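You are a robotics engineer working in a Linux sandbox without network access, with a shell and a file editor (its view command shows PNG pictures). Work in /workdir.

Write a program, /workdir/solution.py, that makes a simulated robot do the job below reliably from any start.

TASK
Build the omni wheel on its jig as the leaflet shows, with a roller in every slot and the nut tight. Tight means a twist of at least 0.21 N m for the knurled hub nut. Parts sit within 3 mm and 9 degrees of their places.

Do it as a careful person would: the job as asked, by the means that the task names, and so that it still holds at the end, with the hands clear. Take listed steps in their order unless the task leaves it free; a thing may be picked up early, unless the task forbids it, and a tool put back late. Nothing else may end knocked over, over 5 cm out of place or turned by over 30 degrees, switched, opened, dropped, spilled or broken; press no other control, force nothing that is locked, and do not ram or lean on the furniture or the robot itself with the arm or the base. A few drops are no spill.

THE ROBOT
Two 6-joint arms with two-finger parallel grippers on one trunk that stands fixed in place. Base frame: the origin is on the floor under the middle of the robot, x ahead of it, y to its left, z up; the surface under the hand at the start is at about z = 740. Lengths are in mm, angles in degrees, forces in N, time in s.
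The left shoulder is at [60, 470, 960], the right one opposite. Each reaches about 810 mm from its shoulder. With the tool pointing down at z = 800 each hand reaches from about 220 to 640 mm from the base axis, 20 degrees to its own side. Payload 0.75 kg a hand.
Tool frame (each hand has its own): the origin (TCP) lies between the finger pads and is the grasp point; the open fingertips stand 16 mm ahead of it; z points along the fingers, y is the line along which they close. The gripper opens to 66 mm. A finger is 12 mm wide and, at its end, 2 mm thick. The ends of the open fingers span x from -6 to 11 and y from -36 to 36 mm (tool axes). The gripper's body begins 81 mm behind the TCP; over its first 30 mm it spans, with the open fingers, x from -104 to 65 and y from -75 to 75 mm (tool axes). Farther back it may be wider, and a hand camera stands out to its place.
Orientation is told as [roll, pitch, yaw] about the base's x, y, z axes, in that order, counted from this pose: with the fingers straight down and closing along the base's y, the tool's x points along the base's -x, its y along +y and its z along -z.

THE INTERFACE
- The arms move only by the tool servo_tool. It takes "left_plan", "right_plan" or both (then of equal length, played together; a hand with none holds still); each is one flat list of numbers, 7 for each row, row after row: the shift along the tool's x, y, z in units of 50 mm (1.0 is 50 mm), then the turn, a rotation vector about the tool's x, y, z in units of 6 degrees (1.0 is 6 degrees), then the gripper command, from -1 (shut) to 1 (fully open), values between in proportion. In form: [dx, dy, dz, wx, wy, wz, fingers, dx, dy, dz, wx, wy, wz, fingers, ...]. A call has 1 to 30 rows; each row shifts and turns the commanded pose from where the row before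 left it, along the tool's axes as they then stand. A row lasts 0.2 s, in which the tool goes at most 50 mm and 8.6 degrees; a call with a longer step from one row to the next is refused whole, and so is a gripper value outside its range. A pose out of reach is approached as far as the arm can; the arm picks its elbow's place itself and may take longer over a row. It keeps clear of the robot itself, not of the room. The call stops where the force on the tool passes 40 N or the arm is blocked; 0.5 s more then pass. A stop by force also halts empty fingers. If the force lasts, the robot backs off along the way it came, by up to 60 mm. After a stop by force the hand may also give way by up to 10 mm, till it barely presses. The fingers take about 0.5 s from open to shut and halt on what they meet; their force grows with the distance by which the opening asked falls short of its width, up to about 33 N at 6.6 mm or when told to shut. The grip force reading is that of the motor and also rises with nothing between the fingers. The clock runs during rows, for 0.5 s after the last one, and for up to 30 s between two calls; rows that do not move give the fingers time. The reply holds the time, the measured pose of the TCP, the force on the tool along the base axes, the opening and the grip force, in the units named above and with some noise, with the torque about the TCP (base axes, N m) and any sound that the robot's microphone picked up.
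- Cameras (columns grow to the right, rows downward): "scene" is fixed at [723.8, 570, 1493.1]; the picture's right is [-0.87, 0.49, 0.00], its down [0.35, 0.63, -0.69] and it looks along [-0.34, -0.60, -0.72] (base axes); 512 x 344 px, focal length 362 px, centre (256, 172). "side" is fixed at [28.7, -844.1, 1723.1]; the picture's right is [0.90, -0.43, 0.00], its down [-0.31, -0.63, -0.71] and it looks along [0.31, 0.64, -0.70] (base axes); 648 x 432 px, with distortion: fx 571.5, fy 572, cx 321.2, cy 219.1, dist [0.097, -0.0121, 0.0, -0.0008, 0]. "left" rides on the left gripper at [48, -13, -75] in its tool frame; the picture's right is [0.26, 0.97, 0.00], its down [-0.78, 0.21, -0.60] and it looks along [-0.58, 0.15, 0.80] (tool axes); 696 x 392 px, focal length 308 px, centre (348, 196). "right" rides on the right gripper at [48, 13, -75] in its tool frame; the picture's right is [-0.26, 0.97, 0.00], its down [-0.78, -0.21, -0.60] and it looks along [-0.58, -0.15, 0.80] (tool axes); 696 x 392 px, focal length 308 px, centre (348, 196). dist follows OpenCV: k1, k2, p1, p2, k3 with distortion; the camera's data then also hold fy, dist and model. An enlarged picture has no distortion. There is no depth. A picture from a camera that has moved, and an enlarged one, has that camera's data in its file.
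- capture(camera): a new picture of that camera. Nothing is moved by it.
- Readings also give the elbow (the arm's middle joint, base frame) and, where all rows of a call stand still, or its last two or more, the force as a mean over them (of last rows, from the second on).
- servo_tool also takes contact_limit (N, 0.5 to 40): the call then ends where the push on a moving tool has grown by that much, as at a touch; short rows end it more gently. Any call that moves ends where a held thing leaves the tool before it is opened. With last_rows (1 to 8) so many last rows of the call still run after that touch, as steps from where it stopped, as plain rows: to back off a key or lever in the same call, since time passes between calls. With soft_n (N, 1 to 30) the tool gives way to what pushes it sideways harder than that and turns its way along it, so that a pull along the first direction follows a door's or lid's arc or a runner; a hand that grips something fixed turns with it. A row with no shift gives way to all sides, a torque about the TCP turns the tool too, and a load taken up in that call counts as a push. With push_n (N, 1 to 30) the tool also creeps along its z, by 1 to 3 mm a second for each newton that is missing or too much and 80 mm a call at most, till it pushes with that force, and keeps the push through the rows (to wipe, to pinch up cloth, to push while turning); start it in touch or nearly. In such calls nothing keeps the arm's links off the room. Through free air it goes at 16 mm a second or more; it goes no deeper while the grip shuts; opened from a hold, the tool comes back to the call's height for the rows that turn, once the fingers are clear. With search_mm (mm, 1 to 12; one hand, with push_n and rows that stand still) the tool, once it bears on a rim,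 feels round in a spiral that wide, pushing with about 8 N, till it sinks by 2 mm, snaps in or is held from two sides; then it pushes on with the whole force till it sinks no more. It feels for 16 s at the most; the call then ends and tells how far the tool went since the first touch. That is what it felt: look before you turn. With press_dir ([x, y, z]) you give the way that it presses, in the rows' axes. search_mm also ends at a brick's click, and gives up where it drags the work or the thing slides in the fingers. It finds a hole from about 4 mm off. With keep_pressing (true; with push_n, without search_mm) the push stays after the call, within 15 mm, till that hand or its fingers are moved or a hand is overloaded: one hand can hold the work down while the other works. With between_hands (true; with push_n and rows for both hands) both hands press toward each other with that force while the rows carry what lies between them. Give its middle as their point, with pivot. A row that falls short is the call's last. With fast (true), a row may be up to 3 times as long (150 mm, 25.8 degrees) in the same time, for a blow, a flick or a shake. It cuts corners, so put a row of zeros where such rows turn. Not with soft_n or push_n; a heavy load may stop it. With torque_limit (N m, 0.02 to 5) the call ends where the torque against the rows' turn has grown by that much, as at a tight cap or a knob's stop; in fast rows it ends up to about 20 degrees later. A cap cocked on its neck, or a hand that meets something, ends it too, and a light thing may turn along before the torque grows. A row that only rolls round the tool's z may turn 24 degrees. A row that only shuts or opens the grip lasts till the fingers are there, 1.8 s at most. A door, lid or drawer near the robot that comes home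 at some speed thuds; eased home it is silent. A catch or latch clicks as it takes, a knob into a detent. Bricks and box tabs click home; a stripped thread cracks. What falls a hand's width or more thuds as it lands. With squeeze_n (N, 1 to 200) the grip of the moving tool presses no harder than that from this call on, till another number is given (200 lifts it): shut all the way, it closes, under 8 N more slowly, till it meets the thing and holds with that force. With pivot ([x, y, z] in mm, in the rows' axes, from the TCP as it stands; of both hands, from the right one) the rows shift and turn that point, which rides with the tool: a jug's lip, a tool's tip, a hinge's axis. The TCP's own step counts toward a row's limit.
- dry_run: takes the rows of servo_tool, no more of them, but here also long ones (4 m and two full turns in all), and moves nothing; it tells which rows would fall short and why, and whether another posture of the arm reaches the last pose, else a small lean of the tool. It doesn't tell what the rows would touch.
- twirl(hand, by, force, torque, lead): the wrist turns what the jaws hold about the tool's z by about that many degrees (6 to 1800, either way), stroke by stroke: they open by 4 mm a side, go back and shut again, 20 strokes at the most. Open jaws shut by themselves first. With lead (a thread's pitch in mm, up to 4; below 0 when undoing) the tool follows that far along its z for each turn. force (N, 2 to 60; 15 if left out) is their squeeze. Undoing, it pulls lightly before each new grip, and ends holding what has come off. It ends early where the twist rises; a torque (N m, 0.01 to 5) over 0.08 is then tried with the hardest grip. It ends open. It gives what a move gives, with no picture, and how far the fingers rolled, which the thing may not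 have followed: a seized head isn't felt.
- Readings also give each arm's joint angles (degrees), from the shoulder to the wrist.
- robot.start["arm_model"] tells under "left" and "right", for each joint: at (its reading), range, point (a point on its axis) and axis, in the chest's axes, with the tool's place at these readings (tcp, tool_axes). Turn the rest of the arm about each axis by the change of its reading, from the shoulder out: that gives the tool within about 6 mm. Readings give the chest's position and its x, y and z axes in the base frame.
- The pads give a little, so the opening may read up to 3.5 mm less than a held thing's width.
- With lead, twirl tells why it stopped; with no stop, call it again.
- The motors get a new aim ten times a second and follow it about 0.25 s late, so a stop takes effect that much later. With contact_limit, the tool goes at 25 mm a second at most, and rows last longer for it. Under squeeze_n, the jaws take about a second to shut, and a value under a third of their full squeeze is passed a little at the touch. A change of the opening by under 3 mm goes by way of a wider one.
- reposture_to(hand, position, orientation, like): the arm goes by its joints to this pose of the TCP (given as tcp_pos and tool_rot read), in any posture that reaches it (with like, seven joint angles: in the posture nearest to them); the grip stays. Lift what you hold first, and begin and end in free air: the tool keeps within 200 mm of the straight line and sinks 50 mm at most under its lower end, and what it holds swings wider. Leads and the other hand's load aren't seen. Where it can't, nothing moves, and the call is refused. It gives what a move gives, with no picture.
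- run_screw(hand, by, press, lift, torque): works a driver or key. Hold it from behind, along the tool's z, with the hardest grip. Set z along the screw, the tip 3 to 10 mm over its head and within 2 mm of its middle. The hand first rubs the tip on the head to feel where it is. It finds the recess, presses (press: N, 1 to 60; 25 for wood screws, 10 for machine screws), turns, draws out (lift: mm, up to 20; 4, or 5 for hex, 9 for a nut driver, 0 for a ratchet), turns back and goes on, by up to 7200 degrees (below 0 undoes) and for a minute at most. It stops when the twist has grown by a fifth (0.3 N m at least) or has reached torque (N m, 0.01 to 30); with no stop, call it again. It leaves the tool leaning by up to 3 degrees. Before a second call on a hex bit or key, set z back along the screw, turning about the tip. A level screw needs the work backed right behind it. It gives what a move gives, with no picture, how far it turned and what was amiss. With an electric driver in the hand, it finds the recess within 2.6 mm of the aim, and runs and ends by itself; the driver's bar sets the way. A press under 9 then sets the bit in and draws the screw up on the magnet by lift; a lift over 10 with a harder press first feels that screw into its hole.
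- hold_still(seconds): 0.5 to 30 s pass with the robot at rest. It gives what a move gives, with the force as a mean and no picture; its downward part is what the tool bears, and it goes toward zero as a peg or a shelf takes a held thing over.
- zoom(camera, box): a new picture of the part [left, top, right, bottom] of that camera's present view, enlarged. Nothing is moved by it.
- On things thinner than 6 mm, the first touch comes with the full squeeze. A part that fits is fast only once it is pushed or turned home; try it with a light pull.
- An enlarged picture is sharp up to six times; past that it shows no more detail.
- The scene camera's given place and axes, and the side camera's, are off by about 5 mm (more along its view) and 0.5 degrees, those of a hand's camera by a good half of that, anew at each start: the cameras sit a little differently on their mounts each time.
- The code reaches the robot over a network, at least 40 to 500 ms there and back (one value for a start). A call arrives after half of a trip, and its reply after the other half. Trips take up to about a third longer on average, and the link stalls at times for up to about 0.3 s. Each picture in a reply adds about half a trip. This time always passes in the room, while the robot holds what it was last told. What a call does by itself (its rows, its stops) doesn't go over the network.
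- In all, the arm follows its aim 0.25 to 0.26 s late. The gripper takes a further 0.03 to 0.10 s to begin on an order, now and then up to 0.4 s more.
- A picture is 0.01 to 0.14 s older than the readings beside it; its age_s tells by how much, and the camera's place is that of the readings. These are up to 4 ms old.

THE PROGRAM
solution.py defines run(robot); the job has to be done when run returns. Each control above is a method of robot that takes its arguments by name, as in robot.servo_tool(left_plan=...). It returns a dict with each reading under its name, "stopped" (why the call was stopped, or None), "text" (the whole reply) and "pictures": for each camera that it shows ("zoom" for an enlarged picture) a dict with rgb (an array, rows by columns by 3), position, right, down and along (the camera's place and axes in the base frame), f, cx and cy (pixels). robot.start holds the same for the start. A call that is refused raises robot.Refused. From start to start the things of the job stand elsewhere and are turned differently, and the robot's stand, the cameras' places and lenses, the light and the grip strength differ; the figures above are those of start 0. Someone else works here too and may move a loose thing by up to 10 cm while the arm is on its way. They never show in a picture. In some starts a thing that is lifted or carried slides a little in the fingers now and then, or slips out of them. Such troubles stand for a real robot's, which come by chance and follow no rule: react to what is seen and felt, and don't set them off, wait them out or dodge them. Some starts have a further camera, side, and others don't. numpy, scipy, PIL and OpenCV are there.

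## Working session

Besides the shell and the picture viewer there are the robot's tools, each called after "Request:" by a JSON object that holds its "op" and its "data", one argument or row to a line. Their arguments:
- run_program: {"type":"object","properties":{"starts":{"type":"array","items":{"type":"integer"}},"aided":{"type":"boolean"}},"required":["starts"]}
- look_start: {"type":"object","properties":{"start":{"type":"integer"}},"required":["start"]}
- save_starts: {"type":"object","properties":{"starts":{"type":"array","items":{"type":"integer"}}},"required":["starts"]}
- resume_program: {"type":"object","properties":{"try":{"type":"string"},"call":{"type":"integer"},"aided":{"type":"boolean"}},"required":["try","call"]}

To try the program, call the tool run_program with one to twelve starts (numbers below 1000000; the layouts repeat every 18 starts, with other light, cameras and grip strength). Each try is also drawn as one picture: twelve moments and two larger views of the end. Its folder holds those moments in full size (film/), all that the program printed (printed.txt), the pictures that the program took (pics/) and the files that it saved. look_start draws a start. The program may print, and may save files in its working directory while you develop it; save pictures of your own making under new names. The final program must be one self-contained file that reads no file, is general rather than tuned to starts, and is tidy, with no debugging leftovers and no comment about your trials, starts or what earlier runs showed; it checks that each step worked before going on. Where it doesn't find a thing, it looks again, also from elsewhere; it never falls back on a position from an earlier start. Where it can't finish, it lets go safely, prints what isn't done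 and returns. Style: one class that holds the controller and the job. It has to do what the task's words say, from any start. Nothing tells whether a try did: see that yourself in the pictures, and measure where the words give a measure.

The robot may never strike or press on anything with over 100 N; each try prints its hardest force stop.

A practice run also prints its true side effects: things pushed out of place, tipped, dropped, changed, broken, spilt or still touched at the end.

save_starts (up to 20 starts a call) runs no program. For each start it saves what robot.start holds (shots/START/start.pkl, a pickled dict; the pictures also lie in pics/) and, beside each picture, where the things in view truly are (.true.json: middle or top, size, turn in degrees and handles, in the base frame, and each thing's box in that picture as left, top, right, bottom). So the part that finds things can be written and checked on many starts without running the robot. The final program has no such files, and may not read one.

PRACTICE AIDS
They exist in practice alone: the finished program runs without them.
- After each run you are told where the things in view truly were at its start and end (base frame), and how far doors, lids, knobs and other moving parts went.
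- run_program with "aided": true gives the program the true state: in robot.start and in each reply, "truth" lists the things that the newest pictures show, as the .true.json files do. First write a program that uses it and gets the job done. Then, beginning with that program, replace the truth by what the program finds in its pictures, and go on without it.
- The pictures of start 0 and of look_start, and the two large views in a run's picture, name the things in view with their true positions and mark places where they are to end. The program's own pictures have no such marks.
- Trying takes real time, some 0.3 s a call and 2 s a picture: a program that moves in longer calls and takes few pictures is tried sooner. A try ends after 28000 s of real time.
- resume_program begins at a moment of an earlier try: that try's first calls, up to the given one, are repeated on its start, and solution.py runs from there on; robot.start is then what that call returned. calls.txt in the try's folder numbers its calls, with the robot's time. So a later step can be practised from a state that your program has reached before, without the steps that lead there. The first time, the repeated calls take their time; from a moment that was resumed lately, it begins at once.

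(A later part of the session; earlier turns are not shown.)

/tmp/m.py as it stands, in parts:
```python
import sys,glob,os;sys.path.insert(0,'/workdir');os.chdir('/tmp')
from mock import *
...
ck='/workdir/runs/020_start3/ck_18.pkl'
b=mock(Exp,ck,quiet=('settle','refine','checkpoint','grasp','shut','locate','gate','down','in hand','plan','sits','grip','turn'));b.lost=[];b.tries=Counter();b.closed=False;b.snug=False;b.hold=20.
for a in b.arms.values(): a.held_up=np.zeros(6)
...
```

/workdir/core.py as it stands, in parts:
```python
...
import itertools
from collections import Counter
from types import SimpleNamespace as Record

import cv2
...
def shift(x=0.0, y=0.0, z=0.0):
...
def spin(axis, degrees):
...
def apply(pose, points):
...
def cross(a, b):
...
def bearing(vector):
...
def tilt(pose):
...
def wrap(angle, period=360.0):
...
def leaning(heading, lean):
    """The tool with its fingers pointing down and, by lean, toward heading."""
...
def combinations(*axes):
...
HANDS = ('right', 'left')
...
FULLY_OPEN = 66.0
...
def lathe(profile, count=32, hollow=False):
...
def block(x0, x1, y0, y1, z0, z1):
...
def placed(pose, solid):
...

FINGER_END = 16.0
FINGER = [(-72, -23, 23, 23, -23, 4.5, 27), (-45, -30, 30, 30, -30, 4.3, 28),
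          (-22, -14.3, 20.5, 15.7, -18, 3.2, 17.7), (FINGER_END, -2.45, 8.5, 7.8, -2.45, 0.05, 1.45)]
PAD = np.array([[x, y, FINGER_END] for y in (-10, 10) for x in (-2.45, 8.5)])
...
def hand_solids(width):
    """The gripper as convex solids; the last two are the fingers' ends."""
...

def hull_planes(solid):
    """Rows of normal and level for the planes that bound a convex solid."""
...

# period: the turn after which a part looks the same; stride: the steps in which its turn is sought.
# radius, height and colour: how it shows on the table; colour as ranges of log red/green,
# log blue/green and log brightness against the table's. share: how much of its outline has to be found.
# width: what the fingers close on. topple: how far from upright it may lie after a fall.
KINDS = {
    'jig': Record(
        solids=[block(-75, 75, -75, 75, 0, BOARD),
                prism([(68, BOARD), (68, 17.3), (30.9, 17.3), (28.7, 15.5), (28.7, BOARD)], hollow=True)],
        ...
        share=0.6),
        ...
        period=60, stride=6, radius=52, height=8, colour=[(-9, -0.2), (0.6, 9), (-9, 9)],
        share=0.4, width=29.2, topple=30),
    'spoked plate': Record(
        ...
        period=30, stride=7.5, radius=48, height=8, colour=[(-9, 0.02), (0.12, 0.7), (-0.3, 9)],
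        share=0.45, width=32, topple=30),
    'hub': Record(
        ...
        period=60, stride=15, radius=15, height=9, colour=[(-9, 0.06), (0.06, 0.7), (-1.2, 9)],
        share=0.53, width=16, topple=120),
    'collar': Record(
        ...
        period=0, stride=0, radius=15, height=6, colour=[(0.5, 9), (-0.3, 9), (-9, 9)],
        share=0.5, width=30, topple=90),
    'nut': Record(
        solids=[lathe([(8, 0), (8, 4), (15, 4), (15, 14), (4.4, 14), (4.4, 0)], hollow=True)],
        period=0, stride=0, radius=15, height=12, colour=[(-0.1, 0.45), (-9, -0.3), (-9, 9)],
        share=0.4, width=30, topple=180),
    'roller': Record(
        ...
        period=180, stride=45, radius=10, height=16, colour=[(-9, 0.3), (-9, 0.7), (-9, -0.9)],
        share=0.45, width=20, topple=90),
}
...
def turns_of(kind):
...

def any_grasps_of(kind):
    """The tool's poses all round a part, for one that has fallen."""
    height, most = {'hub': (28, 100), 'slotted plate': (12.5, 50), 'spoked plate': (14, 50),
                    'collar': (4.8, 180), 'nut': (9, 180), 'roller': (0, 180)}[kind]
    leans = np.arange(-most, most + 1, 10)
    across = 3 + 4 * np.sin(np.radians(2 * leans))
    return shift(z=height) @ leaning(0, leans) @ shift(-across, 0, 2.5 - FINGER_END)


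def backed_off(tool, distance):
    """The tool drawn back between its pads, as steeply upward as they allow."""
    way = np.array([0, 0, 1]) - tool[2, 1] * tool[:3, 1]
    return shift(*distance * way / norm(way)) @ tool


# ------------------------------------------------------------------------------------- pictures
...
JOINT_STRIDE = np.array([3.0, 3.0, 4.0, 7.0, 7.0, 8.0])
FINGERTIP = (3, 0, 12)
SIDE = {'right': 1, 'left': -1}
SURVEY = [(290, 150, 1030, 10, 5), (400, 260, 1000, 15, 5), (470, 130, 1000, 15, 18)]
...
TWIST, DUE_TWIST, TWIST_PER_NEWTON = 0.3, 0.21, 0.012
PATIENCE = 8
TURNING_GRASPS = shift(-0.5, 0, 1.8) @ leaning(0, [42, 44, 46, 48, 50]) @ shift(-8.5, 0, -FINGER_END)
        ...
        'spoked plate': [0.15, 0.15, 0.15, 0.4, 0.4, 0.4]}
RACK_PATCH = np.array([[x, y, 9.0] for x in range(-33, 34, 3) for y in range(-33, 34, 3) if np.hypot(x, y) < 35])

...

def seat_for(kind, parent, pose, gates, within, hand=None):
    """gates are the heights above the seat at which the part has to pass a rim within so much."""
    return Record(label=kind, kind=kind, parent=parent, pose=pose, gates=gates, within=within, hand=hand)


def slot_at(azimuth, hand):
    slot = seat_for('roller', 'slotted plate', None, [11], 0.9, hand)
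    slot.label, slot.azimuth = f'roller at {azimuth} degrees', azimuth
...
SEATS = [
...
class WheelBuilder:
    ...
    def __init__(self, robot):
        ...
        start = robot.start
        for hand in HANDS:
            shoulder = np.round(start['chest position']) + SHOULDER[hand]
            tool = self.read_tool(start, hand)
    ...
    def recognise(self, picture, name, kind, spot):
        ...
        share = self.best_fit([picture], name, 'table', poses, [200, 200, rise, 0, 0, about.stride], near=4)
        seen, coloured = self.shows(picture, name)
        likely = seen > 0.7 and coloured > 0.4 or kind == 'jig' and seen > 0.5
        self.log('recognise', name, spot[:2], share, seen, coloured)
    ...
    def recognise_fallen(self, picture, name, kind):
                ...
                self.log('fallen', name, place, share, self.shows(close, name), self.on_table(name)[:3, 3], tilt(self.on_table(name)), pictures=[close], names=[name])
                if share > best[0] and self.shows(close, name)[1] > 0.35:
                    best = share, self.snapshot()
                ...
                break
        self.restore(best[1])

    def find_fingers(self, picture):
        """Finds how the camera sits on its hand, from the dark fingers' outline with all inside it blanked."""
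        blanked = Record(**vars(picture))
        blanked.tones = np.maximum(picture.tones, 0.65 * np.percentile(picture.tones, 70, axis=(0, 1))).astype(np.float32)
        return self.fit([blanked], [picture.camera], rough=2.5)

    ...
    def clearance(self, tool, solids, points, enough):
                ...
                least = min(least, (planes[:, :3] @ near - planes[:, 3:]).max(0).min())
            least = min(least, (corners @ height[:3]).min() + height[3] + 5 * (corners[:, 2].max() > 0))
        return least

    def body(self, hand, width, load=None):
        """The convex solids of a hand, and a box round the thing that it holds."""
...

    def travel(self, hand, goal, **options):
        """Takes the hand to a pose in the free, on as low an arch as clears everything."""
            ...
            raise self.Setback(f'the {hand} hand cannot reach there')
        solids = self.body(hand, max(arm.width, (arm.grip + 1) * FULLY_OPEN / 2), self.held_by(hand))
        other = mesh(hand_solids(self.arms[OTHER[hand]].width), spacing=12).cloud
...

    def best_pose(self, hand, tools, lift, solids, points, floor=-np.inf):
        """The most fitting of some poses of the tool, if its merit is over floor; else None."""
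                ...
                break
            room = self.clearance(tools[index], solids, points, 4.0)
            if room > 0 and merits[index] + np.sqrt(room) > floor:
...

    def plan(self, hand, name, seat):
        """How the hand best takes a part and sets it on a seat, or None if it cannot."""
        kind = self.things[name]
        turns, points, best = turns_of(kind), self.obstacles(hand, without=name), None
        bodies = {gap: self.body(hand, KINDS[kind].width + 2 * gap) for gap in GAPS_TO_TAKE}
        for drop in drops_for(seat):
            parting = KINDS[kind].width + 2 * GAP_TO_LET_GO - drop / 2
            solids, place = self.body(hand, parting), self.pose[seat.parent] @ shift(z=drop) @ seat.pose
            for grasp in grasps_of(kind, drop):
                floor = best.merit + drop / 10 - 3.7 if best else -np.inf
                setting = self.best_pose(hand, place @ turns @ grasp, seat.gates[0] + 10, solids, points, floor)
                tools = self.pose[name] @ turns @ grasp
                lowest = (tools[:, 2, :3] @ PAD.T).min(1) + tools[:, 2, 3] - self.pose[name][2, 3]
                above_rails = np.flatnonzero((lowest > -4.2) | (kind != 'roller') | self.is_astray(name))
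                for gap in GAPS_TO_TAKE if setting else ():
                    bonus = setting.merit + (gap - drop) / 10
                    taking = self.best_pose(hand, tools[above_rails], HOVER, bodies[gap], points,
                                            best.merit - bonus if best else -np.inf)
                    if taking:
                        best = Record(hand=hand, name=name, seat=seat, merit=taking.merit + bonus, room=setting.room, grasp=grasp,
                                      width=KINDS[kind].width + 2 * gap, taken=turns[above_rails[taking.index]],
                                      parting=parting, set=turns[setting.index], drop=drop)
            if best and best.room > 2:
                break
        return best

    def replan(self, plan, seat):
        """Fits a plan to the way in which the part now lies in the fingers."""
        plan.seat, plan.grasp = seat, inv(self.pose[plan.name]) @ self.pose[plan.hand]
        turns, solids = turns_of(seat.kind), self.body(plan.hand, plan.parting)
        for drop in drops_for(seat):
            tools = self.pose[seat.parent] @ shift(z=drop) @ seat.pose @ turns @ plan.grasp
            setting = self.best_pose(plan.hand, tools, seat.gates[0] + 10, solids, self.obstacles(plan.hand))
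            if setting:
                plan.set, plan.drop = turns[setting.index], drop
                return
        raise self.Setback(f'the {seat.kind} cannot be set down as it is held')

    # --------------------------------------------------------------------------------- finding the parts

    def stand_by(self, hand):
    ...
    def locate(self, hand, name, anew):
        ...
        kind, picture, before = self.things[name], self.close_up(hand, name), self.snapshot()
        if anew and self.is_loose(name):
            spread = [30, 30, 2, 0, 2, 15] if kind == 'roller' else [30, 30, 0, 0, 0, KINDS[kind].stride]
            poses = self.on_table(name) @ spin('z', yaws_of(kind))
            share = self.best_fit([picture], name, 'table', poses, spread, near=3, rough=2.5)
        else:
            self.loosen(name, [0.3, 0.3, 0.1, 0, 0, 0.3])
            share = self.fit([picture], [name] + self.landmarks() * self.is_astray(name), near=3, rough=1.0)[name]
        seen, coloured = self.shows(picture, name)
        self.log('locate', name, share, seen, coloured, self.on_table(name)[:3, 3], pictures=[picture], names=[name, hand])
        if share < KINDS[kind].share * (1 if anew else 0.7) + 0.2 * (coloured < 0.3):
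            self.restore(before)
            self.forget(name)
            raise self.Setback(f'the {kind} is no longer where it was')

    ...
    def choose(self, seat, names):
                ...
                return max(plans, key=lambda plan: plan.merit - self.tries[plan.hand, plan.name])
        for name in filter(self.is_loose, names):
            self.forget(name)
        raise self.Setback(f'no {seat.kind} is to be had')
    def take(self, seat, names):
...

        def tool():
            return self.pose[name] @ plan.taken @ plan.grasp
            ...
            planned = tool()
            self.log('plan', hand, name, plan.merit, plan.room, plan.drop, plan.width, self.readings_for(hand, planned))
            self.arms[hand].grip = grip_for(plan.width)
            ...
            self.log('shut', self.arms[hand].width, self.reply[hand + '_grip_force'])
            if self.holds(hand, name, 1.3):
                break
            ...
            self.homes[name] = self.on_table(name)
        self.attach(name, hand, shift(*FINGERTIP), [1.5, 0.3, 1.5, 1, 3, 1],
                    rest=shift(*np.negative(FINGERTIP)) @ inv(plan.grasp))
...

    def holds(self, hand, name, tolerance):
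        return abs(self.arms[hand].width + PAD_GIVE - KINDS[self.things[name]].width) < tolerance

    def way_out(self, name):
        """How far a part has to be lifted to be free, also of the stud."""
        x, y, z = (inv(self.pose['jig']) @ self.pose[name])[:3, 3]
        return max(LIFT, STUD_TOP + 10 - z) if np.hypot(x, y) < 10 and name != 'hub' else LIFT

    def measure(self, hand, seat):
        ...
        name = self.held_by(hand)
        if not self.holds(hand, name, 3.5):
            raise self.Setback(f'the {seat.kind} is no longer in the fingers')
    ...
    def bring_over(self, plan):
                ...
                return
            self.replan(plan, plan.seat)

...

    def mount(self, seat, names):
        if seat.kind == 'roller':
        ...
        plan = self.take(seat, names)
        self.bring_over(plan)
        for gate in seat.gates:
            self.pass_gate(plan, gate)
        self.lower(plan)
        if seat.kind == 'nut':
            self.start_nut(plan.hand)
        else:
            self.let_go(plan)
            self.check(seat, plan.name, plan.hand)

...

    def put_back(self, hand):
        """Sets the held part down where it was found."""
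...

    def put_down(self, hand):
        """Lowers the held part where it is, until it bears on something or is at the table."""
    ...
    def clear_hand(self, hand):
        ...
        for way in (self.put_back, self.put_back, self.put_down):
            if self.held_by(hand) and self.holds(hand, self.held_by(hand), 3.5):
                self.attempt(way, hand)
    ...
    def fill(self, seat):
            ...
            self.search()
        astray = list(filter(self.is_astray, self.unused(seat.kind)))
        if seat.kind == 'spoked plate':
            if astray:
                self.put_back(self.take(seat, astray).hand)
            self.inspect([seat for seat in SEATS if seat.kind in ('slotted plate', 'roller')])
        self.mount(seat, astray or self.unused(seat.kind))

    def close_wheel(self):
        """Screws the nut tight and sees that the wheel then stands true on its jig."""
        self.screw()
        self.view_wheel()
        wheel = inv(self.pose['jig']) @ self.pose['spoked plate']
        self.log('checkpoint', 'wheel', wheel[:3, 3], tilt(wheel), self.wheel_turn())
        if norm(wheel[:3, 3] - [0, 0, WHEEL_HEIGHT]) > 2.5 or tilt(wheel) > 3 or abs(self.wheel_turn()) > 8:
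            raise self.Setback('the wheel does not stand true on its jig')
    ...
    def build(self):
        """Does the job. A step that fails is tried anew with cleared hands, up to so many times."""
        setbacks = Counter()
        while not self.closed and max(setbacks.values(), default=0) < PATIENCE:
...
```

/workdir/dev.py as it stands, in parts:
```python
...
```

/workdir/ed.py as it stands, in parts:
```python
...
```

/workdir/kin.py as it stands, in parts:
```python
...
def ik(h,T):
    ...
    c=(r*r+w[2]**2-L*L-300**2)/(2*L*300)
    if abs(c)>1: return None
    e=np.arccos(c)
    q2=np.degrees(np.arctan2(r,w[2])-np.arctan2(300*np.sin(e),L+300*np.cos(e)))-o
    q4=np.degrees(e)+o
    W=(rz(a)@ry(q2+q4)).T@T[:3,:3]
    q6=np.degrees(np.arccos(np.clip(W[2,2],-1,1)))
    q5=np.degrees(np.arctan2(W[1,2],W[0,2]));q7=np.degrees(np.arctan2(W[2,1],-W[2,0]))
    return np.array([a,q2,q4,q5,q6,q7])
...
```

```bash
cd /workdir && cp -r src old/src_pre_recovery && cat > /tmp/e1.py <<'EOF'
import sys;sys.path.insert(0,'/workdir')
from ed import *
N='/workdir/src/g_nut.py'
sub(B,"lathe([(8, 0), (8, 4), (15, 4)","lathe([(8.7, 0), (8.7, 4), (15, 4)")
sub(B,"share=0.4, width=29.2, topple=30)","share=0.4, width=29.2, topple=30, rests=[0])")
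sub(B,"share=0.45, width=32, topple=30)","share=0.45, width=32, topple=30, rests=[0])")
sub(B,"width=16, topple=120)","width=16, topple=120, rests=[0, 15, 100])")
sub(B,"width=30, topple=90)","width=30, topple=90, rests=[0, 25, 90])")
sub(B,"width=30, topple=180)","width=30, topple=180, rests=[0, 25, 90])")
sub(B,"width=20, topple=90)","width=20, topple=90, rests=[0])")
between(B,"# period: the turn","KINDS = {",'''# period: the turn after which a part looks the same; stride: the steps in which its turn is sought.
# radius, height and colour: how it shows on the table; colour as ranges of log red/green, log blue/green
# and log brightness against the table's. share: how much of its outline has to be found.
# width: what the fingers close on. topple: how far from upright it may lie after a fall.
# rests: the tilts at which it may be let go on the table.
''')
between(B,"def any_grasps_of","def backed_off",'''def any_grasps_of(kind):
    """The tool's poses all round a part that has fallen; the hub may also be held by two edges."""
    height, most = {'hub': (28, 100), 'slotted plate': (12.5, 50), 'spoked plate': (14, 50),
                    'collar': (4.8, 180), 'nut': (9, 180), 'roller': (0, 180)}[kind]
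    heading, lean = combinations([0, 30] if kind == 'hub' else [0], np.arange(-most, most + 1, 10))
    across = 3 + 4 * np.sin(np.radians(2 * lean))
    return shift(z=height) @ leaning(heading, lean) @ shift(-across, 0, 2.5 - FINGER_END)


def width_in(kind, grasp):
    """How wide a part is between the fingers."""
    return KINDS[kind].width / np.cos(np.radians(wrap(bearing(grasp[:2, 1]) - 90, 60) * (kind == 'hub')))


''')
between(D,"def seat_for","def slot_at",'''def seat_for(kind, parent, pose, gates, within, hand=None):
    """gates are the heights above the seat at which the part has to pass a rim within so much."""
    return Record(label=kind, kind=kind, parent=parent, pose=pose, gates=gates, within=within, hand=hand,
                  turns=turns_of(kind), tilt=0)


''')
sub(D,"PATIENCE = 8","PATIENCE = 12")
sub(D,"RACK_PATCH = ","SPARE_PLACES = np.stack(combinations(np.arange(-140, 1, 20), np.arange(-200, 201, 20)), -1)\nRACK_PATCH = ")
sub(D,"self.shows(close, name)[1] > 0.35:","self.shows(close, name)[1] > 0.3:")
sub(D,"""        self.restore(best[1])

    def find_fingers""","""        self.restore(best[1])
        place = self.on_table(name) if name in self.things else None
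        if place is not None and kind != 'roller' and tilt(place) < 8 and place[2, 3] < 4:
            self.attach(name, 'table', shift(*place[:2, 3]) @ spin('z', bearing(place[:2, 0])), [2, 2, 0, 0, 0, 2])
            self.update_poses()

    def find_fingers""")
sub(F,"""            least = min(least, (corners @ height[:3]).min() + height[3] + 5 * (corners[:, 2].max() > 0))
""","""            lowest = (corners @ height[:3]).min() + height[3]
            least = min(least, lowest + 5 * (lowest > 1.5 and corners[:, 2].max() > 0))
""")
between(F,"    def plan(self",None,'''    def plan(self, hand, name, seat):
        """How the hand best takes a part and sets it on a seat, or None if it cannot."""
        kind = self.things[name]
        turns, points, best = turns_of(kind), self.obstacles(hand, without=name), None
        bodies = {gap: self.body(hand, KINDS[kind].width + 2 * gap) for gap in GAPS_TO_TAKE}
        on_rails = kind == 'roller' and abs(self.on_table(name)[2, 3] - ROLLER_HEIGHT) < 4
        for drop in drops_for(seat):
            parting = KINDS[kind].width + 2 * GAP_TO_LET_GO - drop / 2
            solids, place = self.body(hand, parting), self.pose[seat.parent] @ shift(z=drop) @ seat.pose
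            for grasp in any_grasps_of(kind) if seat.parent == 'table' else grasps_of(kind, drop):
                floor = best.merit + drop / 10 - 3.7 if best else -np.inf
                setting = self.best_pose(hand, place @ seat.turns @ grasp, seat.gates[0] + 10, solids, points, floor)
                tools = self.pose[name] @ turns @ grasp
                lowest = (tools[:, 2, :3] @ PAD.T).min(1) + tools[:, 2, 3] - self.pose[name][2, 3]
                usable, extra = np.flatnonzero((lowest > -4.2) | (not on_rails)), width_in(kind, grasp) - KINDS[kind].width
                for gap in GAPS_TO_TAKE if setting else ():
                    bonus = setting.merit + (gap - drop) / 10
                    taking = self.best_pose(hand, tools[usable], HOVER, bodies[gap], points,
                                            best.merit - bonus if best else -np.inf)
                    if taking:
                        best = Record(hand=hand, name=name, seat=seat, merit=taking.merit + bonus, room=setting.room,
                                      grasp=grasp, taken=turns[usable[taking.index]], set=seat.turns[setting.index],
                                      opening=KINDS[kind].width + 2 * gap + extra, parting=parting + extra, drop=drop)
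            if best and best.room > 2:
                break
        return best

    def replan(self, plan, seats):
        """Fits a plan to the way in which the part now lies in the fingers, for the first seat that allows it."""
        plan.grasp = inv(self.pose[plan.name]) @ self.pose[plan.hand]
        solids, points = self.body(plan.hand, plan.parting), self.obstacles(plan.hand)
        for seat in seats:
            for drop in drops_for(seat):
                tools = self.pose[seat.parent] @ shift(z=drop) @ seat.pose @ seat.turns @ plan.grasp
                setting = self.best_pose(plan.hand, tools, seat.gates[0] + 10, solids, points)
                if setting:
                    plan.seat, plan.set, plan.drop = seat, seat.turns[setting.index], drop
                    return
        raise self.Setback(f'the {plan.seat.kind} cannot be set down as it is held')

    def resting_places(self, name):
        """Seats on the table for a part: where it was found, then the roomiest places, as upright as can be."""
        kind, model = self.things[name], self.model_of(name)
        ground = KDTree(apply(inv(self.pose['table']), self.obstacles(HANDS[0], without=name).T)[:, :2])
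        seats, home = [], self.homes.get(name)
        if home is not None and (kind == 'roller' or ground.query(home[:2, 3])[0] > KINDS[kind].radius + 12):
            seats.append(seat_for(kind, 'table', home, [5], 1.5))
        rooms = ground.query(SPARE_PLACES)[0] - model.radius - np.abs(SPARE_PLACES[:, 1]) / 10
        sides = [SPARE_PLACES[:, 1] * side >= 0 for side in (1, -1)]
        spots = [SPARE_PLACES[side][rooms[side].argmax()] for side in sides if rooms[side].max() > 0]
        for lean in KINDS[kind].rests:
            yaw, pitch, twist = combinations(np.arange(0, 360, 15), list({-lean, lean}), [0, -30][:1 + (kind == 'hub')])
            turns = spin('z', yaw) @ spin('y', pitch) @ spin('z', twist)
            for spot in spots:
                seat = seat_for(kind, 'table', shift(*spot, -(turns[:, 2, :3] @ model.corners.T).min()), [5], 1.5)
                seat.turns, seat.tilt = turns, lean
                seats.append(seat)
        return seats
''')
between(G,"        if anew and self.is_loose(name):","        seen, coloured = self.shows(picture, name)\n        self.log('locate'",'''        if anew and self.is_loose(name):
            spread = [30, 30, 2, 0, 2, 15] if kind == 'roller' else [30, 30, 0, 0, 0, KINDS[kind].stride]
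            poses = self.on_table(name) @ spin('z', yaws_of(kind))
            share = self.best_fit([picture], name, 'table', poses, spread, near=3, rough=2.5)
        else:
            self.loosen(name, [2, 2, 2, 3, 3, 3] if anew else [0.3, 0.3, 0.1, 0, 0, 0.3])
            names = [name] + self.landmarks() * self.is_astray(name)
            share = self.fit([picture], names, near=3, rough=1.0 + anew)[name]
''')
sub(G,"""            self.forget(name)
            raise self.Setback(f'the {kind} is no longer where it was')""","""            self.forget(name, fallen=coloured > 0.3 or self.is_astray(name))
            raise self.Setback(f'the {kind} is no longer where it was')""")
between(G,"        for name in filter(self.is_loose, names):\n            self.forget(name)","        def tool():",'''        return None

    def take(self, plan):
        """Picks up the part of a plan, and gives the plan by which it is then held."""
        hand, name, seat = plan.hand, plan.name, plan.seat

''')
sub(G,"plan.width","plan.opening",0)
sub(G,"if self.holds(hand, name, 1.3):","if abs(self.arms[hand].width + PAD_GIVE - width_in(seat.kind, plan.grasp)) < 1.3:")
between(G,"    def holds(self","    def way_out",'''    def holds(self, hand):
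        """Whether the fingers are still as far apart as the part that they took."""
        name = self.held_by(hand)
        return bool(name) and abs(self.arms[hand].width + PAD_GIVE - KINDS[self.things[name]].width) < 3.5

''')
sub(G,"np.hypot(x, y) < 10 and","np.hypot(x, y) < 20 and")
sub(G,"if not self.holds(hand, name, 3.5):","if not self.holds(hand):")
sub(G,"self.replan(plan, plan.seat)","self.replan(plan, [plan.seat])")
sub(G,"        self.attach(name, hand, shift(*FINGERTIP), [1.5, 0.3","        self.fallen.pop(name, None)\n        self.attach(name, hand, shift(*FINGERTIP), [1.5, 0.3")
between(G,"    def mount(self, seat, names):","        self.bring_over(plan)\n        for gate",'''    def mount(self, plan):
        plan = self.take(plan)
''')
sub(G,"for gate in seat.gates:","for gate in plan.seat.gates:")
sub(G,"        if seat.kind == 'nut':\n            self.start_nut","        if plan.name == 'nut':\n            self.start_nut")
sub(G,"self.check(seat, plan.name, plan.hand)","self.check(plan.seat, plan.name, plan.hand)")
between(H,"    def put_back(self","    def put_down",'''    def set_down(self, plan):
        """Sets the held part on the table. One that is let go tilted has to be looked at anew."""
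        self.bring_over(plan)
        self.line_up(plan, 7)
        self.lower(plan)
        self.let_go(plan)
        if plan.seat.tilt:
            self.stand_by(plan.hand)
            self.forget(plan.name)

    def move_aside(self, seat, names):
        """Takes a part that cannot be mounted as it lies to a place on the table, righting it if need be."""
        for name in names:
            for place in self.resting_places(name):
                plan = self.choose(place, [name])
                if plan:
                    self.log('aside', name, place.pose[:3, 3], place.tilt)
                    return self.set_down(self.take(plan))
        for name in names:
            self.forget(name)
        for name in self.missing(seat.kind):
            self.fallen.setdefault(name, self.on_table('jig')[:3, 3])
        raise self.Setback(f'no {seat.kind} is to be had')

    def put_back(self, hand):
        plan = self.arms[hand].plan
        self.straight(hand, shift(z=self.way_out(plan.name)) @ self.pose[hand], learn=False)
        self.replan(plan, self.resting_places(plan.name))
        self.set_down(plan)

''')
sub(H,"if self.held_by(hand) and self.holds(hand, self.held_by(hand), 3.5):","if self.holds(hand):")
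between(H,"        astray = list(filter","    def close_wheel",'''        astray = list(filter(self.is_astray, self.unused(seat.kind)))
        covering, names = seat.kind == 'spoked plate', astray or self.unused(seat.kind)
        if seat.kind == 'roller':
            azimuth = 30 * round((seat.azimuth - bearing(self.pose[seat.parent][:2, 0])) / 30)
            seat.pose = spin('z', azimuth) @ shift(52.3, 0, 12) @ spin('z', 90)
        if covering and not astray:
            self.inspect([seat for seat in SEATS if seat.kind in ('slotted plate', 'roller')])
        plan = None if covering and astray else self.choose(seat, names)
        if plan:
            self.mount(plan)
        else:
            self.move_aside(seat, names)

''')
between(H,"        setbacks = Counter()","                for hand in HANDS:\n                    if not self.attempt(self.clear_hand",'''        attempts = Counter()
        while not self.closed and attempts[len(self.seated)] < PATIENCE:
            attempts[len(self.seated)] += 1
            if not self.attempt(self.advance):
''')
EOF
python3 /tmp/e1.py && python3 dev.py && python3 -c "import core" && sed -i "s/b.hold=20\./b.hold=20.;b.fallen={}/" /tmp/m.py && python3 -W ignore /tmp/m.py | tail -30
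```

```text
Setback: the right arm was stopped: slip
48 SETBACK the right arm was stopped: slip
Setback: the left arm was stopped: slip
157 SETBACK the left arm was stopped: slip
Setback: the left arm was stopped: stop
249 SETBACK the left arm was stopped: stop
335 nut 62.00 62.00 0.80 0.00 [0.00 0.00 0.00 0.00 0.00 0.00]
354 nut 61.16 61.16 0.80 0.00 [0.00 0.00 0.00 0.00 0.00 0.00]
371 nut 60.32 60.32 0.80 0.00 [0.00 0.00 0.00 0.00 0.00 0.00]
388 nut 59.48 59.48 0.80 0.00 [0.00 0.00 0.00 0.00 0.00 0.00]
405 nut 58.64 58.64 0.80 0.00 [0.00 0.00 0.00 0.00 0.00 0.00]
422 nut 57.80 57.80 0.80 0.00 [0.00 0.00 0.00 0.00 0.00 0.00]
439 nut 56.96 56.96 0.80 0.00 [0.00 0.00 0.00 0.00 0.00 0.00]
456 nut 56.12 56.12 0.80 0.00 [0.00 0.00 0.00 0.00 0.00 0.00]
462 nut 55.84 55.84 0.80 0.00 [0.00 0.00 0.00 0.00 0.00 0.00]
468 nut 55.56 55.56 0.80 0.00 [0.00 0.00 0.00 0.00 0.00 0.00]
474 nut 55.28 55.28 0.80 0.00 [0.00 0.00 0.00 0.00 0.00 0.00]
480 nut 55.00 55.00 0.80 0.00 [0.00 0.00 0.00 0.00 0.00 0.00]
486 nut 54.72 54.72 0.80 0.00 [0.00 0.00 0.00 0.00 0.00 0.00]
492 nut 54.60 54.60 0.80 0.00 [0.00 0.00 0.00 0.00 0.00 0.00]
498 nut 54.60 54.60 0.80 0.00 [0.00 0.00 0.00 0.00 0.00 0.00]
504 nut 54.60 54.60 0.80 0.00 [0.00 0.00 0.00 0.00 0.00 0.00]
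510 nut 54.60 54.60 0.80 0.00 [0.00 0.00 0.00 0.00 0.00 0.00]
The wheel is built and its nut is tight.
841.4000000000427 True
```

View /workdir/start0/pics/000_side.png

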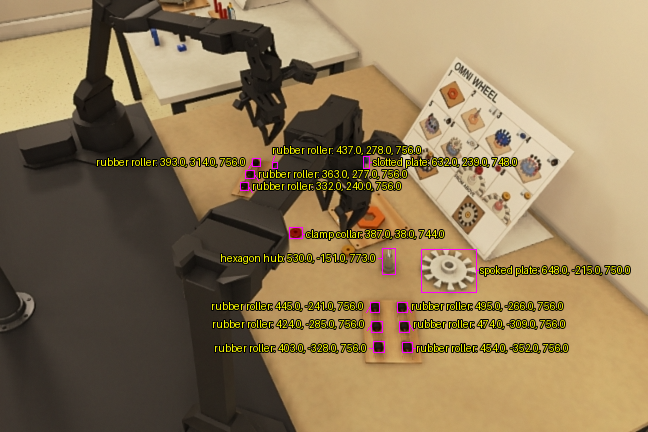

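```bash
cd /workdir && sed -i 's/np.arange(-140, 1, 20), np.arange(-200, 201, 20)/np.arange(380, 461, 20), np.arange(-160, 161, 20)/' src/d_filter.py && python3 dev.py && ls runs/028_start100/ck_* | head -30 && grep checkpoint runs/028_start100/log.txt && cat > t20.py <<'EOF'
import sys,glob,os;sys.path.insert(0,'/workdir');os.chdir('/tmp')
from mock import *
from nutexp import Exp
kind=sys.argv[1];count=int(sys.argv[2]);rng=np.random.default_rng(int(sys.argv[3]) if len(sys.argv)>3 else 0)
def ck_for(run,label):
    for l in open(f'/workdir/runs/{run}/log.txt'):
        w=l.split()
        if w[1]=='checkpoint' and ' '.join(w[2:])==label: return f'/workdir/runs/{run}/ck_{w[0]}.pkl'
def rest(b,name,R,xy):
    m=b.model_of(name);pts=apply(R,m.cloud)+[*xy,0]
    obs=apply(inv(b.pose['table']),b.obstacles('right',without=name).T)
    z=-pts[:,2].min();t=KDTree(obs[:,:2])
    for p,near in zip(pts,t.query_ball_point(pts[:,:2],2.0)):
        if near: z=max(z,obs[near,2].max()-p[2])
    P=shift(*xy,z)@R
    b.attach(name,'jig',inv(b.pose['jig'])@b.pose['table']@P,np.zeros(6));b.update_poses();return z+pts[:,2].min()
for k in range(count):
    run=f'028_start{rng.choice([100,101,102,103,104,105,106,108,109,110,111])}'
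    seat=[s for s in SEATS if s.kind==kind][0 if kind!='roller' else rng.integers(12)]
    b=mock(Exp,ck_for(run,seat.label));b.fallen={}
    name=b.unused(kind)[0]
    if kind=='roller':
        az=30*round((seat.azimuth-bearing(b.pose[seat.parent][:2,0]))/30);seat.pose=spin('z',az)@shift(52.3,0,12)@spin('z',90)
    al=rng.choice({'hub':[100],'nut':[90,180,32,0],'collar':[90,0],'roller':[0,56]}.get(kind,[0,8,15]))
    while True:
        r,a=rng.uniform(20,170),rng.uniform(0,2*np.pi);xy=[565+r*np.cos(a),r*np.sin(a)];yaw=rng.uniform(-180,180)
        base=rest(b,name,spin('z',yaw)@spin('y',al)@spin('z',30*(kind=='hub')),xy)
        if xy[0]<690 and base<(20 if kind in('hub','slotted plate') else 9): break
    t=time.process_time();steps=[]
    for it in range(6):
        p=b.choose(seat,[name])
        if p: steps.append(f'MOUNT {p.hand}');break
        for place in b.resting_places(name):
            p=b.choose(place,[name])
            if p: break
        if not p: steps.append('STUCK');break
        P=place.pose@p.set;lam=np.degrees(np.arctan2(p.grasp[0,2],-p.grasp[2,2]))
        steps.append(f'{p.hand[0]} lam{lam:.0f} -> {P[0,3]:.0f},{P[1,3]:.0f} t{place.tilt} h{bearing(P[:2,2]):.0f}')
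        if place.tilt<45: R=spin('z',bearing(P[:2,0]))
        else: R=spin('z',bearing(P[:2,2]))@spin('y',place.tilt)@spin('z',30*(kind=='hub'))
        rest(b,name,R,P[:2,3])
    print(run[-3:],f'({xy[0]:.0f},{xy[1]:.0f},{base:.0f}) t{al} h{yaw:.0f}:',' | '.join(steps),f'{time.process_time()-t:.0f}s',flush=True)
EOF
(timeout 500 python3 -W ignore t20.py hub 14 > /tmp/o1.txt 2>&1 &) ; timeout 500 python3 -W ignore t20.py nut 14 > /tmp/o2.txt 2>&1; cat /tmp/o1.txt; echo; cat /tmp/o2.txt
```

```text
runs/028_start100/ck_123.pkl
runs/028_start100/ck_150.pkl
runs/028_start100/ck_176.pkl
runs/028_start100/ck_20.pkl
runs/028_start100/ck_203.pkl
runs/028_start100/ck_228.pkl
runs/028_start100/ck_254.pkl
runs/028_start100/ck_274.pkl
runs/028_start100/ck_301.pkl
runs/028_start100/ck_349.pkl
runs/028_start100/ck_372.pkl
runs/028_start100/ck_395.pkl
runs/028_start100/ck_419.pkl
runs/028_start100/ck_425.pkl
runs/028_start100/ck_447.pkl
runs/028_start100/ck_472.pkl
runs/028_start100/ck_499.pkl
runs/028_start100/ck_50.pkl
runs/028_start100/ck_669.pkl
runs/028_start100/ck_74.pkl
runs/028_start100/ck_740.pkl
runs/028_start100/ck_96.pkl
20 checkpoint hub
50 checkpoint slotted plate
74 checkpoint roller at 0 degrees
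96 checkpoint roller at -30 degrees
123 checkpoint roller at -60 degrees
150 checkpoint roller at -90 degrees
176 checkpoint roller at 30 degrees
203 checkpoint roller at 60 degrees
228 checkpoint roller at 90 degrees
254 checkpoint roller at 120 degrees
274 checkpoint roller at 150 degrees
301 checkpoint roller at 240 degrees
349 checkpoint roller at 240 degrees
372 checkpoint roller at 210 degrees
395 checkpoint roller at 180 degrees
419 checkpoint spoked plate
425 checkpoint roller at -60 degrees
447 checkpoint spoked plate
472 checkpoint collar
499 checkpoint nut
669 checkpoint near
740 checkpoint wheel [-0.45 -0.13 35.51] 0.04 -0.00
740 checkpoint end, cpu 201.99
110 (623,15,17) t100 h-174: MOUNT left 0s
108 (686,-74,0) t100 h38: STUCK 8s
111 (658,-40,7) t100 h114: STUCK 8s
109 (578,-16,17) t100 h-168: MOUNT left 0s
109 (595,-35,15) t100 h15: STUCK 8s
109 (508,30,8) t100 h-170: r lam56 -> 429,-139 t0 h-157 | MOUNT right 1s

110 (686,-74,0) t32 h38: STUCK 4s
111 (658,-40,0) t32 h114: STUCK 4s
108 (481,75,1) t90 h179: MOUNT left 0s
109 (493,-100,0) t0 h68: MOUNT right 0s
108 (465,125,0) t180 h26: l lam140 -> 380,0 t90 h15 | l lam70 -> 380,0 t25 h15 | MOUNT left 4s
102 (508,93,0) t180 h-39: l lam-130 -> 380,0 t90 h15 | l lam70 -> 380,0 t25 h15 | MOUNT left 6s
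103 (598,-141,0) t0 h-94: MOUNT right 0s
109 (590,-84,8) t0 h-97: MOUNT right 0s
109 (591,76,8) t90 h-147: l lam-100 -> 380,0 t90 h-105 | MOUNT right 4s
106 (458,121,0) t32 h-142: MOUNT left 0s
105 (417,58,0) t32 h164: MOUNT left 0s
102 (504,-57,8) t180 h178: r lam-130 -> 380,0 t90 h15 | l lam70 -> 380,0 t25 h15 | MOUNT left 6s
106 (587,-97,8) t0 h-31: MOUNT right 0s
103 (680,-52,0) t32 h-139: STUCK 5s
```

```bash
cd /workdir && cat /tmp/o1.txt | tail -8; cat > /tmp/e2.py <<'EOF'
import sys;sys.path.insert(0,'/workdir')
from ed import *
sub(A,"from collections import Counter\n","from collections import Counter\nfrom functools import lru_cache\n")
between(B,"def any_grasps_of","def backed_off",'''def any_grasps_of(kind):
    """The tool's poses all round a part that has fallen; the hub may also be held by two edges."""
    girths = {'hub': [(28, 100), (4.8, 180)], 'slotted plate': [(12.5, 50)], 'spoked plate': [(14, 50)],
              'collar': [(4.8, 180)], 'nut': [(9, 180)], 'roller': [(0, 180)]}[kind]
    grasps = []
    for height, most in girths:
        heading, lean = combinations([0, 30] if kind == 'hub' else [0], np.arange(-most, most + 1, 10))
        across = 3 + 4 * np.sin(np.radians(2 * lean))
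        grasps.append(shift(z=height) @ leaning(heading, lean) @ shift(-across, 0, 2.5 - FINGER_END))
    return np.concatenate(grasps)


def width_in(kind, grasp):
    """How wide a part is between the fingers."""
    if kind != 'hub':
        return KINDS[kind].width
    across_flats = KINDS[kind].width if apply(grasp, FINGERTIP)[2] > 15 else 28
    return round(across_flats / np.cos(np.radians(wrap(bearing(grasp[:2, 1]) - 90, 60))), 1)


''')
sub(D,"FINGERTIP = (3, 0, 12)\n","")
sub(B,"FINGER_END = 16.0\n","FINGER_END, FINGERTIP = 16.0, (3, 0, 12)\n")
between(F,"    def body(self","    def travel",'''    def body(self, hand):
        """The convex solids of a hand, and a box round the thing that it holds."""
        arm, load = self.arms[hand], self.held_by(hand)
        solids = hand_hulls(max(arm.width, (arm.grip + 1) * FULLY_OPEN / 2))
        if load:
            corners = self.model_of(load).corners
            box = block(*np.c_[corners.min(0), corners.max(0)].ravel())
            solids = solids + [hull(placed(inv(self.pose[hand]) @ self.pose[load], box))]
        return solids

''')
sub(F,"solids = self.body(hand, max(arm.width, (arm.grip + 1) * FULLY_OPEN / 2), self.held_by(hand))","solids = self.body(hand)")
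between(B,"def hull_planes","BOARD = ",'''def hull(solid):
    """A convex solid's corners, and rows of normal and level for the planes that bound it."""
    a, b, c = solid[0][solid[1]].transpose(1, 0, 2)
    normals = cross(b - a, c - a)
    normals = np.unique(np.round(normals / norm(normals, axis=1)[:, None], 3) + 0.0, axis=0)
    return np.float32(solid[0]), np.float32(np.c_[normals, (solid[0] @ normals.T).max(0)])


@lru_cache(maxsize=64)
def hand_hulls(width):
    return [hull(solid) for solid in hand_solids(width)]


''')
between(F,"    def plan(self","    def replan",'''    def plan(self, hand, name, seat):
        """How the hand best takes a part and sets it on a seat, or None if it cannot."""
        kind = self.things[name]
        turns, points, best = turns_of(kind), self.obstacles(hand, without=name), None
        on_rails = kind == 'roller' and abs(self.on_table(name)[2, 3] - ROLLER_HEIGHT) < 4
        for drop in drops_for(seat):
            places = self.pose[seat.parent] @ shift(z=drop) @ seat.pose @ seat.turns
            for grasp in any_grasps_of(kind) if seat.parent == 'table' else grasps_of(kind, drop):
                width, tools = width_in(kind, grasp), self.pose[name] @ turns @ grasp
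                lowest = (tools[:, 2, :3] @ PAD.T).min(1) + tools[:, 2, 3] - self.pose[name][2, 3]
                usable = np.flatnonzero((self.ease(hand, tools, HOVER) > 0) & ((lowest > -4.2) | (not on_rails)))
                parting, floor = width + 2 * GAP_TO_LET_GO - drop / 2, best.merit + drop / 10 if best else -np.inf
                setting = len(usable) and self.best_pose(hand, places @ grasp, seat.gates[0] + 10, parting, points, floor - 3.7)
                for gap in GAPS_TO_TAKE if setting else ():
                    bonus = setting.merit + (gap - drop) / 10
                    taking = self.best_pose(hand, tools[usable], HOVER, width + 2 * gap, points,
                                            best.merit - bonus if best else -np.inf)
                    if taking:
                        best = Record(hand=hand, name=name, seat=seat, merit=taking.merit + bonus, room=setting.room,
                                      grasp=grasp, taken=turns[usable[taking.index]], set=seat.turns[setting.index],
                                      width=width, opening=width + 2 * gap, parting=parting, drop=drop)
            if best and best.room > 2:
                break
        return best

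''')
sub(F,"def best_pose(self, hand, tools, lift, solids, points, floor=-np.inf):","def best_pose(self, hand, tools, lift, width, points, floor=-np.inf):")
sub(F,"room = self.clearance(tools[index], solids, points, 4.0)","room = self.clearance(tools[index], hand_hulls(width), points, 4.0)")
sub(F,"        solids, points = self.body(plan.hand, plan.parting), self.obstacles(plan.hand)\n","        points = self.obstacles(plan.hand)\n")
sub(F,"seat.gates[0] + 10, solids, points)","seat.gates[0] + 10, plan.parting, points)")
sub(G,"width_in(seat.kind, plan.grasp)) < 1.3","plan.width) < 1.3")
between(G,"    def holds(self","    def way_out",'''    def holds(self, hand):
        """Whether the fingers are still about as far apart as the part that they took."""
        arm = self.arms[hand]
        return bool(self.held_by(hand)) and -5 < arm.width + PAD_GIVE - arm.plan.width < 3.5

''')
EOF
python3 /tmp/e2.py && python3 dev.py && python3 -W ignore /tmp/m.py | tail -2; (timeout 550 python3 -W ignore t20.py hub 16 > /tmp/o1.txt 2>&1 &) ; timeout 200 python3 -W ignore t20.py collar 10 > /tmp/o2.txt 2>&1;  timeout 100 python3 -W ignore t20.py "slotted plate" 8 >> /tmp/o2.txt 2>&1; timeout 100 python3 -W ignore t20.py "spoked plate" 6 >> /tmp/o2.txt 2>&1; timeout 150 python3 -W ignore t20.py roller 8 >> /tmp/o2.txt 2>&1; cat /tmp/o1.txt; echo; cat /tmp/o2.txt
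```

```text
100 (492,-96,7) t100 h42: STUCK 9s
101 (643,-1,17) t100 h173: MOUNT left 0s
104 (521,-109,0) t100 h-40: r lam-102 -> 380,20 t100 h-105 | r lam-46 -> 529,-188 t0 h-138 | MOUNT right 7s
108 (558,-40,17) t100 h9: STUCK 7s
104 (636,-59,17) t100 h156: MOUNT right 0s
103 (499,-32,8) t100 h-64: r lam56 -> 537,-214 t0 h49 | MOUNT right 1s
108 (510,45,8) t100 h140: l lam60 -> 460,140 t0 h0 | MOUNT left 2s
106 (526,-38,8) t100 h-150: r lam56 -> 423,-10 t0 h3 | MOUNT right 1s
The wheel is built and its nut is tight.
841.4000000000427 True
110 (623,15,17) t100 h-174: MOUNT left 0s
108 (686,-74,0) t100 h38: STUCK 2s
111 (658,-40,7) t100 h114: STUCK 2s
109 (578,-16,17) t100 h-168: MOUNT left 0s
109 (595,-35,15) t100 h15: r lam-144 -> 380,0 t100 h-15 | r lam-102 -> 380,0 t100 h-60 | r lam56 -> 429,-139 t0 h-157 | MOUNT right 13s
109 (508,30,8) t100 h-170: r lam-36 -> 429,-139 t0 h-157 | MOUNT right 1s

110 (686,-74,0) t0 h38: STUCK 1s
111 (658,-40,0) t0 h114: STUCK 1s
108 (481,75,8) t90 h179: MOUNT left 1s
109 (493,-100,0) t0 h68: MOUNT right 0s
108 (465,125,0) t90 h26: MOUNT left 0s
102 (508,93,0) t90 h-39: l lam100 -> 380,0 t90 h15 | l lam70 -> 380,0 t25 h15 | MOUNT left 4s
103 (598,-141,0) t0 h-94: MOUNT right 0s
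109 (590,-84,8) t0 h-97: MOUNT right 0s
109 (591,76,8) t90 h-147: l lam80 -> 380,0 t25 h-105 | MOUNT left 2s
106 (458,121,0) t0 h-142: MOUNT left 0s
110 (686,-74,0) t8 h38: STUCK 0s
111 (658,-40,8) t15 h114: MOUNT right 0s
108 (481,75,8) t0 h179: MOUNT left 0s
109 (493,-100,8) t15 h68: MOUNT right 0s
108 (465,125,1) t8 h26: MOUNT left 0s
102 (508,93,8) t0 h-39: MOUNT left 0s
103 (598,-141,10) t15 h-94: MOUNT right 0s
109 (590,-84,0) t15 h-97: MOUNT right 0s
110 (686,-74,0) t8 h38: STUCK 0s
111 (623,116,0) t15 h131: MOUNT left 0s
100 (499,-154,0) t8 h54: MOUNT right 0s
110 (598,-141,0) t15 h-94: MOUNT right 0s
109 (603,115,0) t15 h159: MOUNT left 0s
100 (408,40,0) t8 h93: MOUNT right 0s
110 (442,-97,0) t56 h83: MOUNT left 0s
102 (629,-147,0) t56 h-179: MOUNT right 0s
104 (623,116,0) t56 h131: MOUNT left 0s
100 (481,75,8) t56 h179: MOUNT left 1s
109 (521,-109,0) t0 h-40: MOUNT right 0s
108 (438,-20,0) t0 h-68: MOUNT right 0s
104 (465,125,6) t56 h26: MOUNT left 0s
110 (508,93,0) t0 h-39: MOUNT left 3s
```

```bash
cd /workdir && sleep 45; cat /tmp/o1.txt; cat > t21.py <<'EOF'
exec(open('/workdir/t20.py').read().split('for k in range(count)')[0])
seat=[s for s in SEATS if s.kind==kind][0]
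b=mock(Exp,ck_for('028_start104',seat.label));b.fallen={};name=kind
for xy in ([380,0],[440,140]):
  for yaw in range(-180,180,30):
    rest(b,name,spin('z',yaw)@spin('y',100 if kind=='hub' else 90)@spin('z',30*(kind=='hub')),xy)
    p=b.choose(seat,[name]);out='MOUNT' if p else ''
    if not p:
        for place in b.resting_places(name):
            if place.tilt>45: break
            p=b.choose(place,[name])
            if p: out=f't{place.tilt}';break
    print(kind,xy,yaw,out,p and (p.hand,round(p.merit,1),round(p.room,1),p.width),flush=True)
EOF
(timeout 500 python3 -W ignore t21.py hub 1 > /tmp/o3.txt 2>&1 &) ; timeout 400 python3 -W ignore t21.py nut 1 > /tmp/o2.txt 2>&1; sleep 30; cat /tmp/o3.txt /tmp/o2.txt
```

```text
110 (623,15,17) t100 h-174: MOUNT left 0s
108 (686,-74,0) t100 h38: STUCK 2s
111 (658,-40,7) t100 h114: STUCK 2s
109 (578,-16,17) t100 h-168: MOUNT left 0s
109 (595,-35,15) t100 h15: r lam-144 -> 380,0 t100 h-15 | r lam-102 -> 380,0 t100 h-60 | r lam56 -> 429,-139 t0 h-157 | MOUNT right 13s
109 (508,30,8) t100 h-170: r lam-36 -> 429,-139 t0 h-157 | MOUNT right 1s
100 (492,-96,7) t100 h42: r lam124 -> 380,100 t100 h60 | l lam67 -> 410,-54 t0 h99 | MOUNT left 4s
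101 (643,-1,17) t100 h173: MOUNT left 0s
104 (521,-109,0) t100 h-40: r lam-113 -> 380,20 t100 h105 | l lam56 -> 380,20 t0 h0 | MOUNT right 9s
108 (558,-40,17) t100 h9: r lam153 -> 460,140 t100 h60 | l lam56 -> 460,140 t0 h0 | MOUNT left 4s
104 (636,-59,17) t100 h156: MOUNT right 0s
103 (499,-32,8) t100 h-64: r lam56 -> 537,-214 t0 h49 | MOUNT right 1s
108 (510,45,8) t100 h140: l lam60 -> 460,140 t0 h0 | MOUNT left 2s
106 (526,-38,8) t100 h-150: r lam56 -> 423,-10 t0 h3 | MOUNT right 1s
104 (574,138,0) t100 h136: l lam78 -> 380,20 t15 h-120 | MOUNT right 6s
110 (550,25,17) t100 h-126: MOUNT right 0s
hub [380, 0] -180 t0 ('right', np.float64(5.8), 4.0, np.float64(18.5))
hub [380, 0] -150 t0 ('right', np.float64(5.5), 4.0, np.float64(18.5))
hub [380, 0] -120 t15 ('right', np.float64(5.2), 4.0, np.float64(32.3))
hub [380, 0] -90 t0 ('right', np.float64(5.7), np.float64(3.3), np.float64(18.5))
hub [380, 0] -60 t0 ('right', np.float64(5.8), 4.0, np.float64(18.5))
hub [380, 0] -30 t15 ('right', np.float64(5.7), 4.0, np.float64(18.5))
hub [380, 0] 0  None
hub [380, 0] 30 t15 ('left', np.float64(5.7), 4.0, np.float64(18.5))
hub [380, 0] 60 t0 ('left', np.float64(6.0), 4.0, np.float64(18.5))
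hub [380, 0] 90 t0 ('left', np.float64(5.8), 4.0, np.float64(18.5))
hub [380, 0] 120 t0 ('left', np.float64(3.3), np.float64(0.1), np.float64(18.5))
hub [380, 0] 150 t0 ('right', np.float64(5.2), 4.0, np.float64(18.5))
hub [440, 140] -180 t0 ('right', np.float64(4.9), np.float64(3.3), np.float64(16.0))
nut [380, 0] -180 MOUNT ('left', np.float64(5.8), 4.0, 30)
nut [380, 0] -150 MOUNT ('right', np.float64(5.6), 4.0, 30)
nut [380, 0] -120 t0 ('right', np.float64(5.2), 4.0, 30)
nut [380, 0] -90 MOUNT ('right', np.float64(5.8), 4.0, 30)
nut [380, 0] -60 MOUNT ('right', np.float64(5.9), 4.0, 30)
nut [380, 0] -30 t0 ('right', np.float64(5.5), 4.0, 30)
nut [380, 0] 0 t25 ('right', np.float64(6.2), 4.0, 30)
nut [380, 0] 30 t0 ('left', np.float64(5.7), 4.0, 30)
nut [380, 0] 60 MOUNT ('left', np.float64(5.9), 4.0, 30)
nut [380, 0] 90 MOUNT ('left', np.float64(5.9), 4.0, 30)
nut [380, 0] 120 t0 ('left', np.float64(5.5), 4.0, 30)
nut [380, 0] 150 MOUNT ('left', np.float64(5.7), 4.0, 30)
nut [440, 140] -180 MOUNT ('left', np.float64(5.8), 4.0, 30)
nut [440, 140] -150 MOUNT ('left', np.float64(5.8), 4.0, 30)
nut [440, 140] -120 MOUNT ('left', np.float64(5.8), 4.0, 30)
nut [440, 140] -90 t0 ('right', np.float64(5.6), 4.0, 30)
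nut [440, 140] -60 t25 ('left', np.float64(6.3), 4.0, 30)
nut [440, 140] -30 t25 ('left', np.float64(6.3), 4.0, 30)
nut [440, 140] 0 t25 ('left', np.float64(6.3), 4.0, 30)
nut [440, 140] 30 MOUNT ('left', np.float64(5.4), 4.0, 30)
nut [440, 140] 60 MOUNT ('left', np.float64(5.0), 4.0, 30)
nut [440, 140] 90 t0 ('left', np.float64(6.1), 4.0, 30)
nut [440, 140] 120 MOUNT ('left', np.float64(5.3), 4.0, 30)
nut [440, 140] 150 t0 ('left', np.float64(5.7), 4.0, 30)
```

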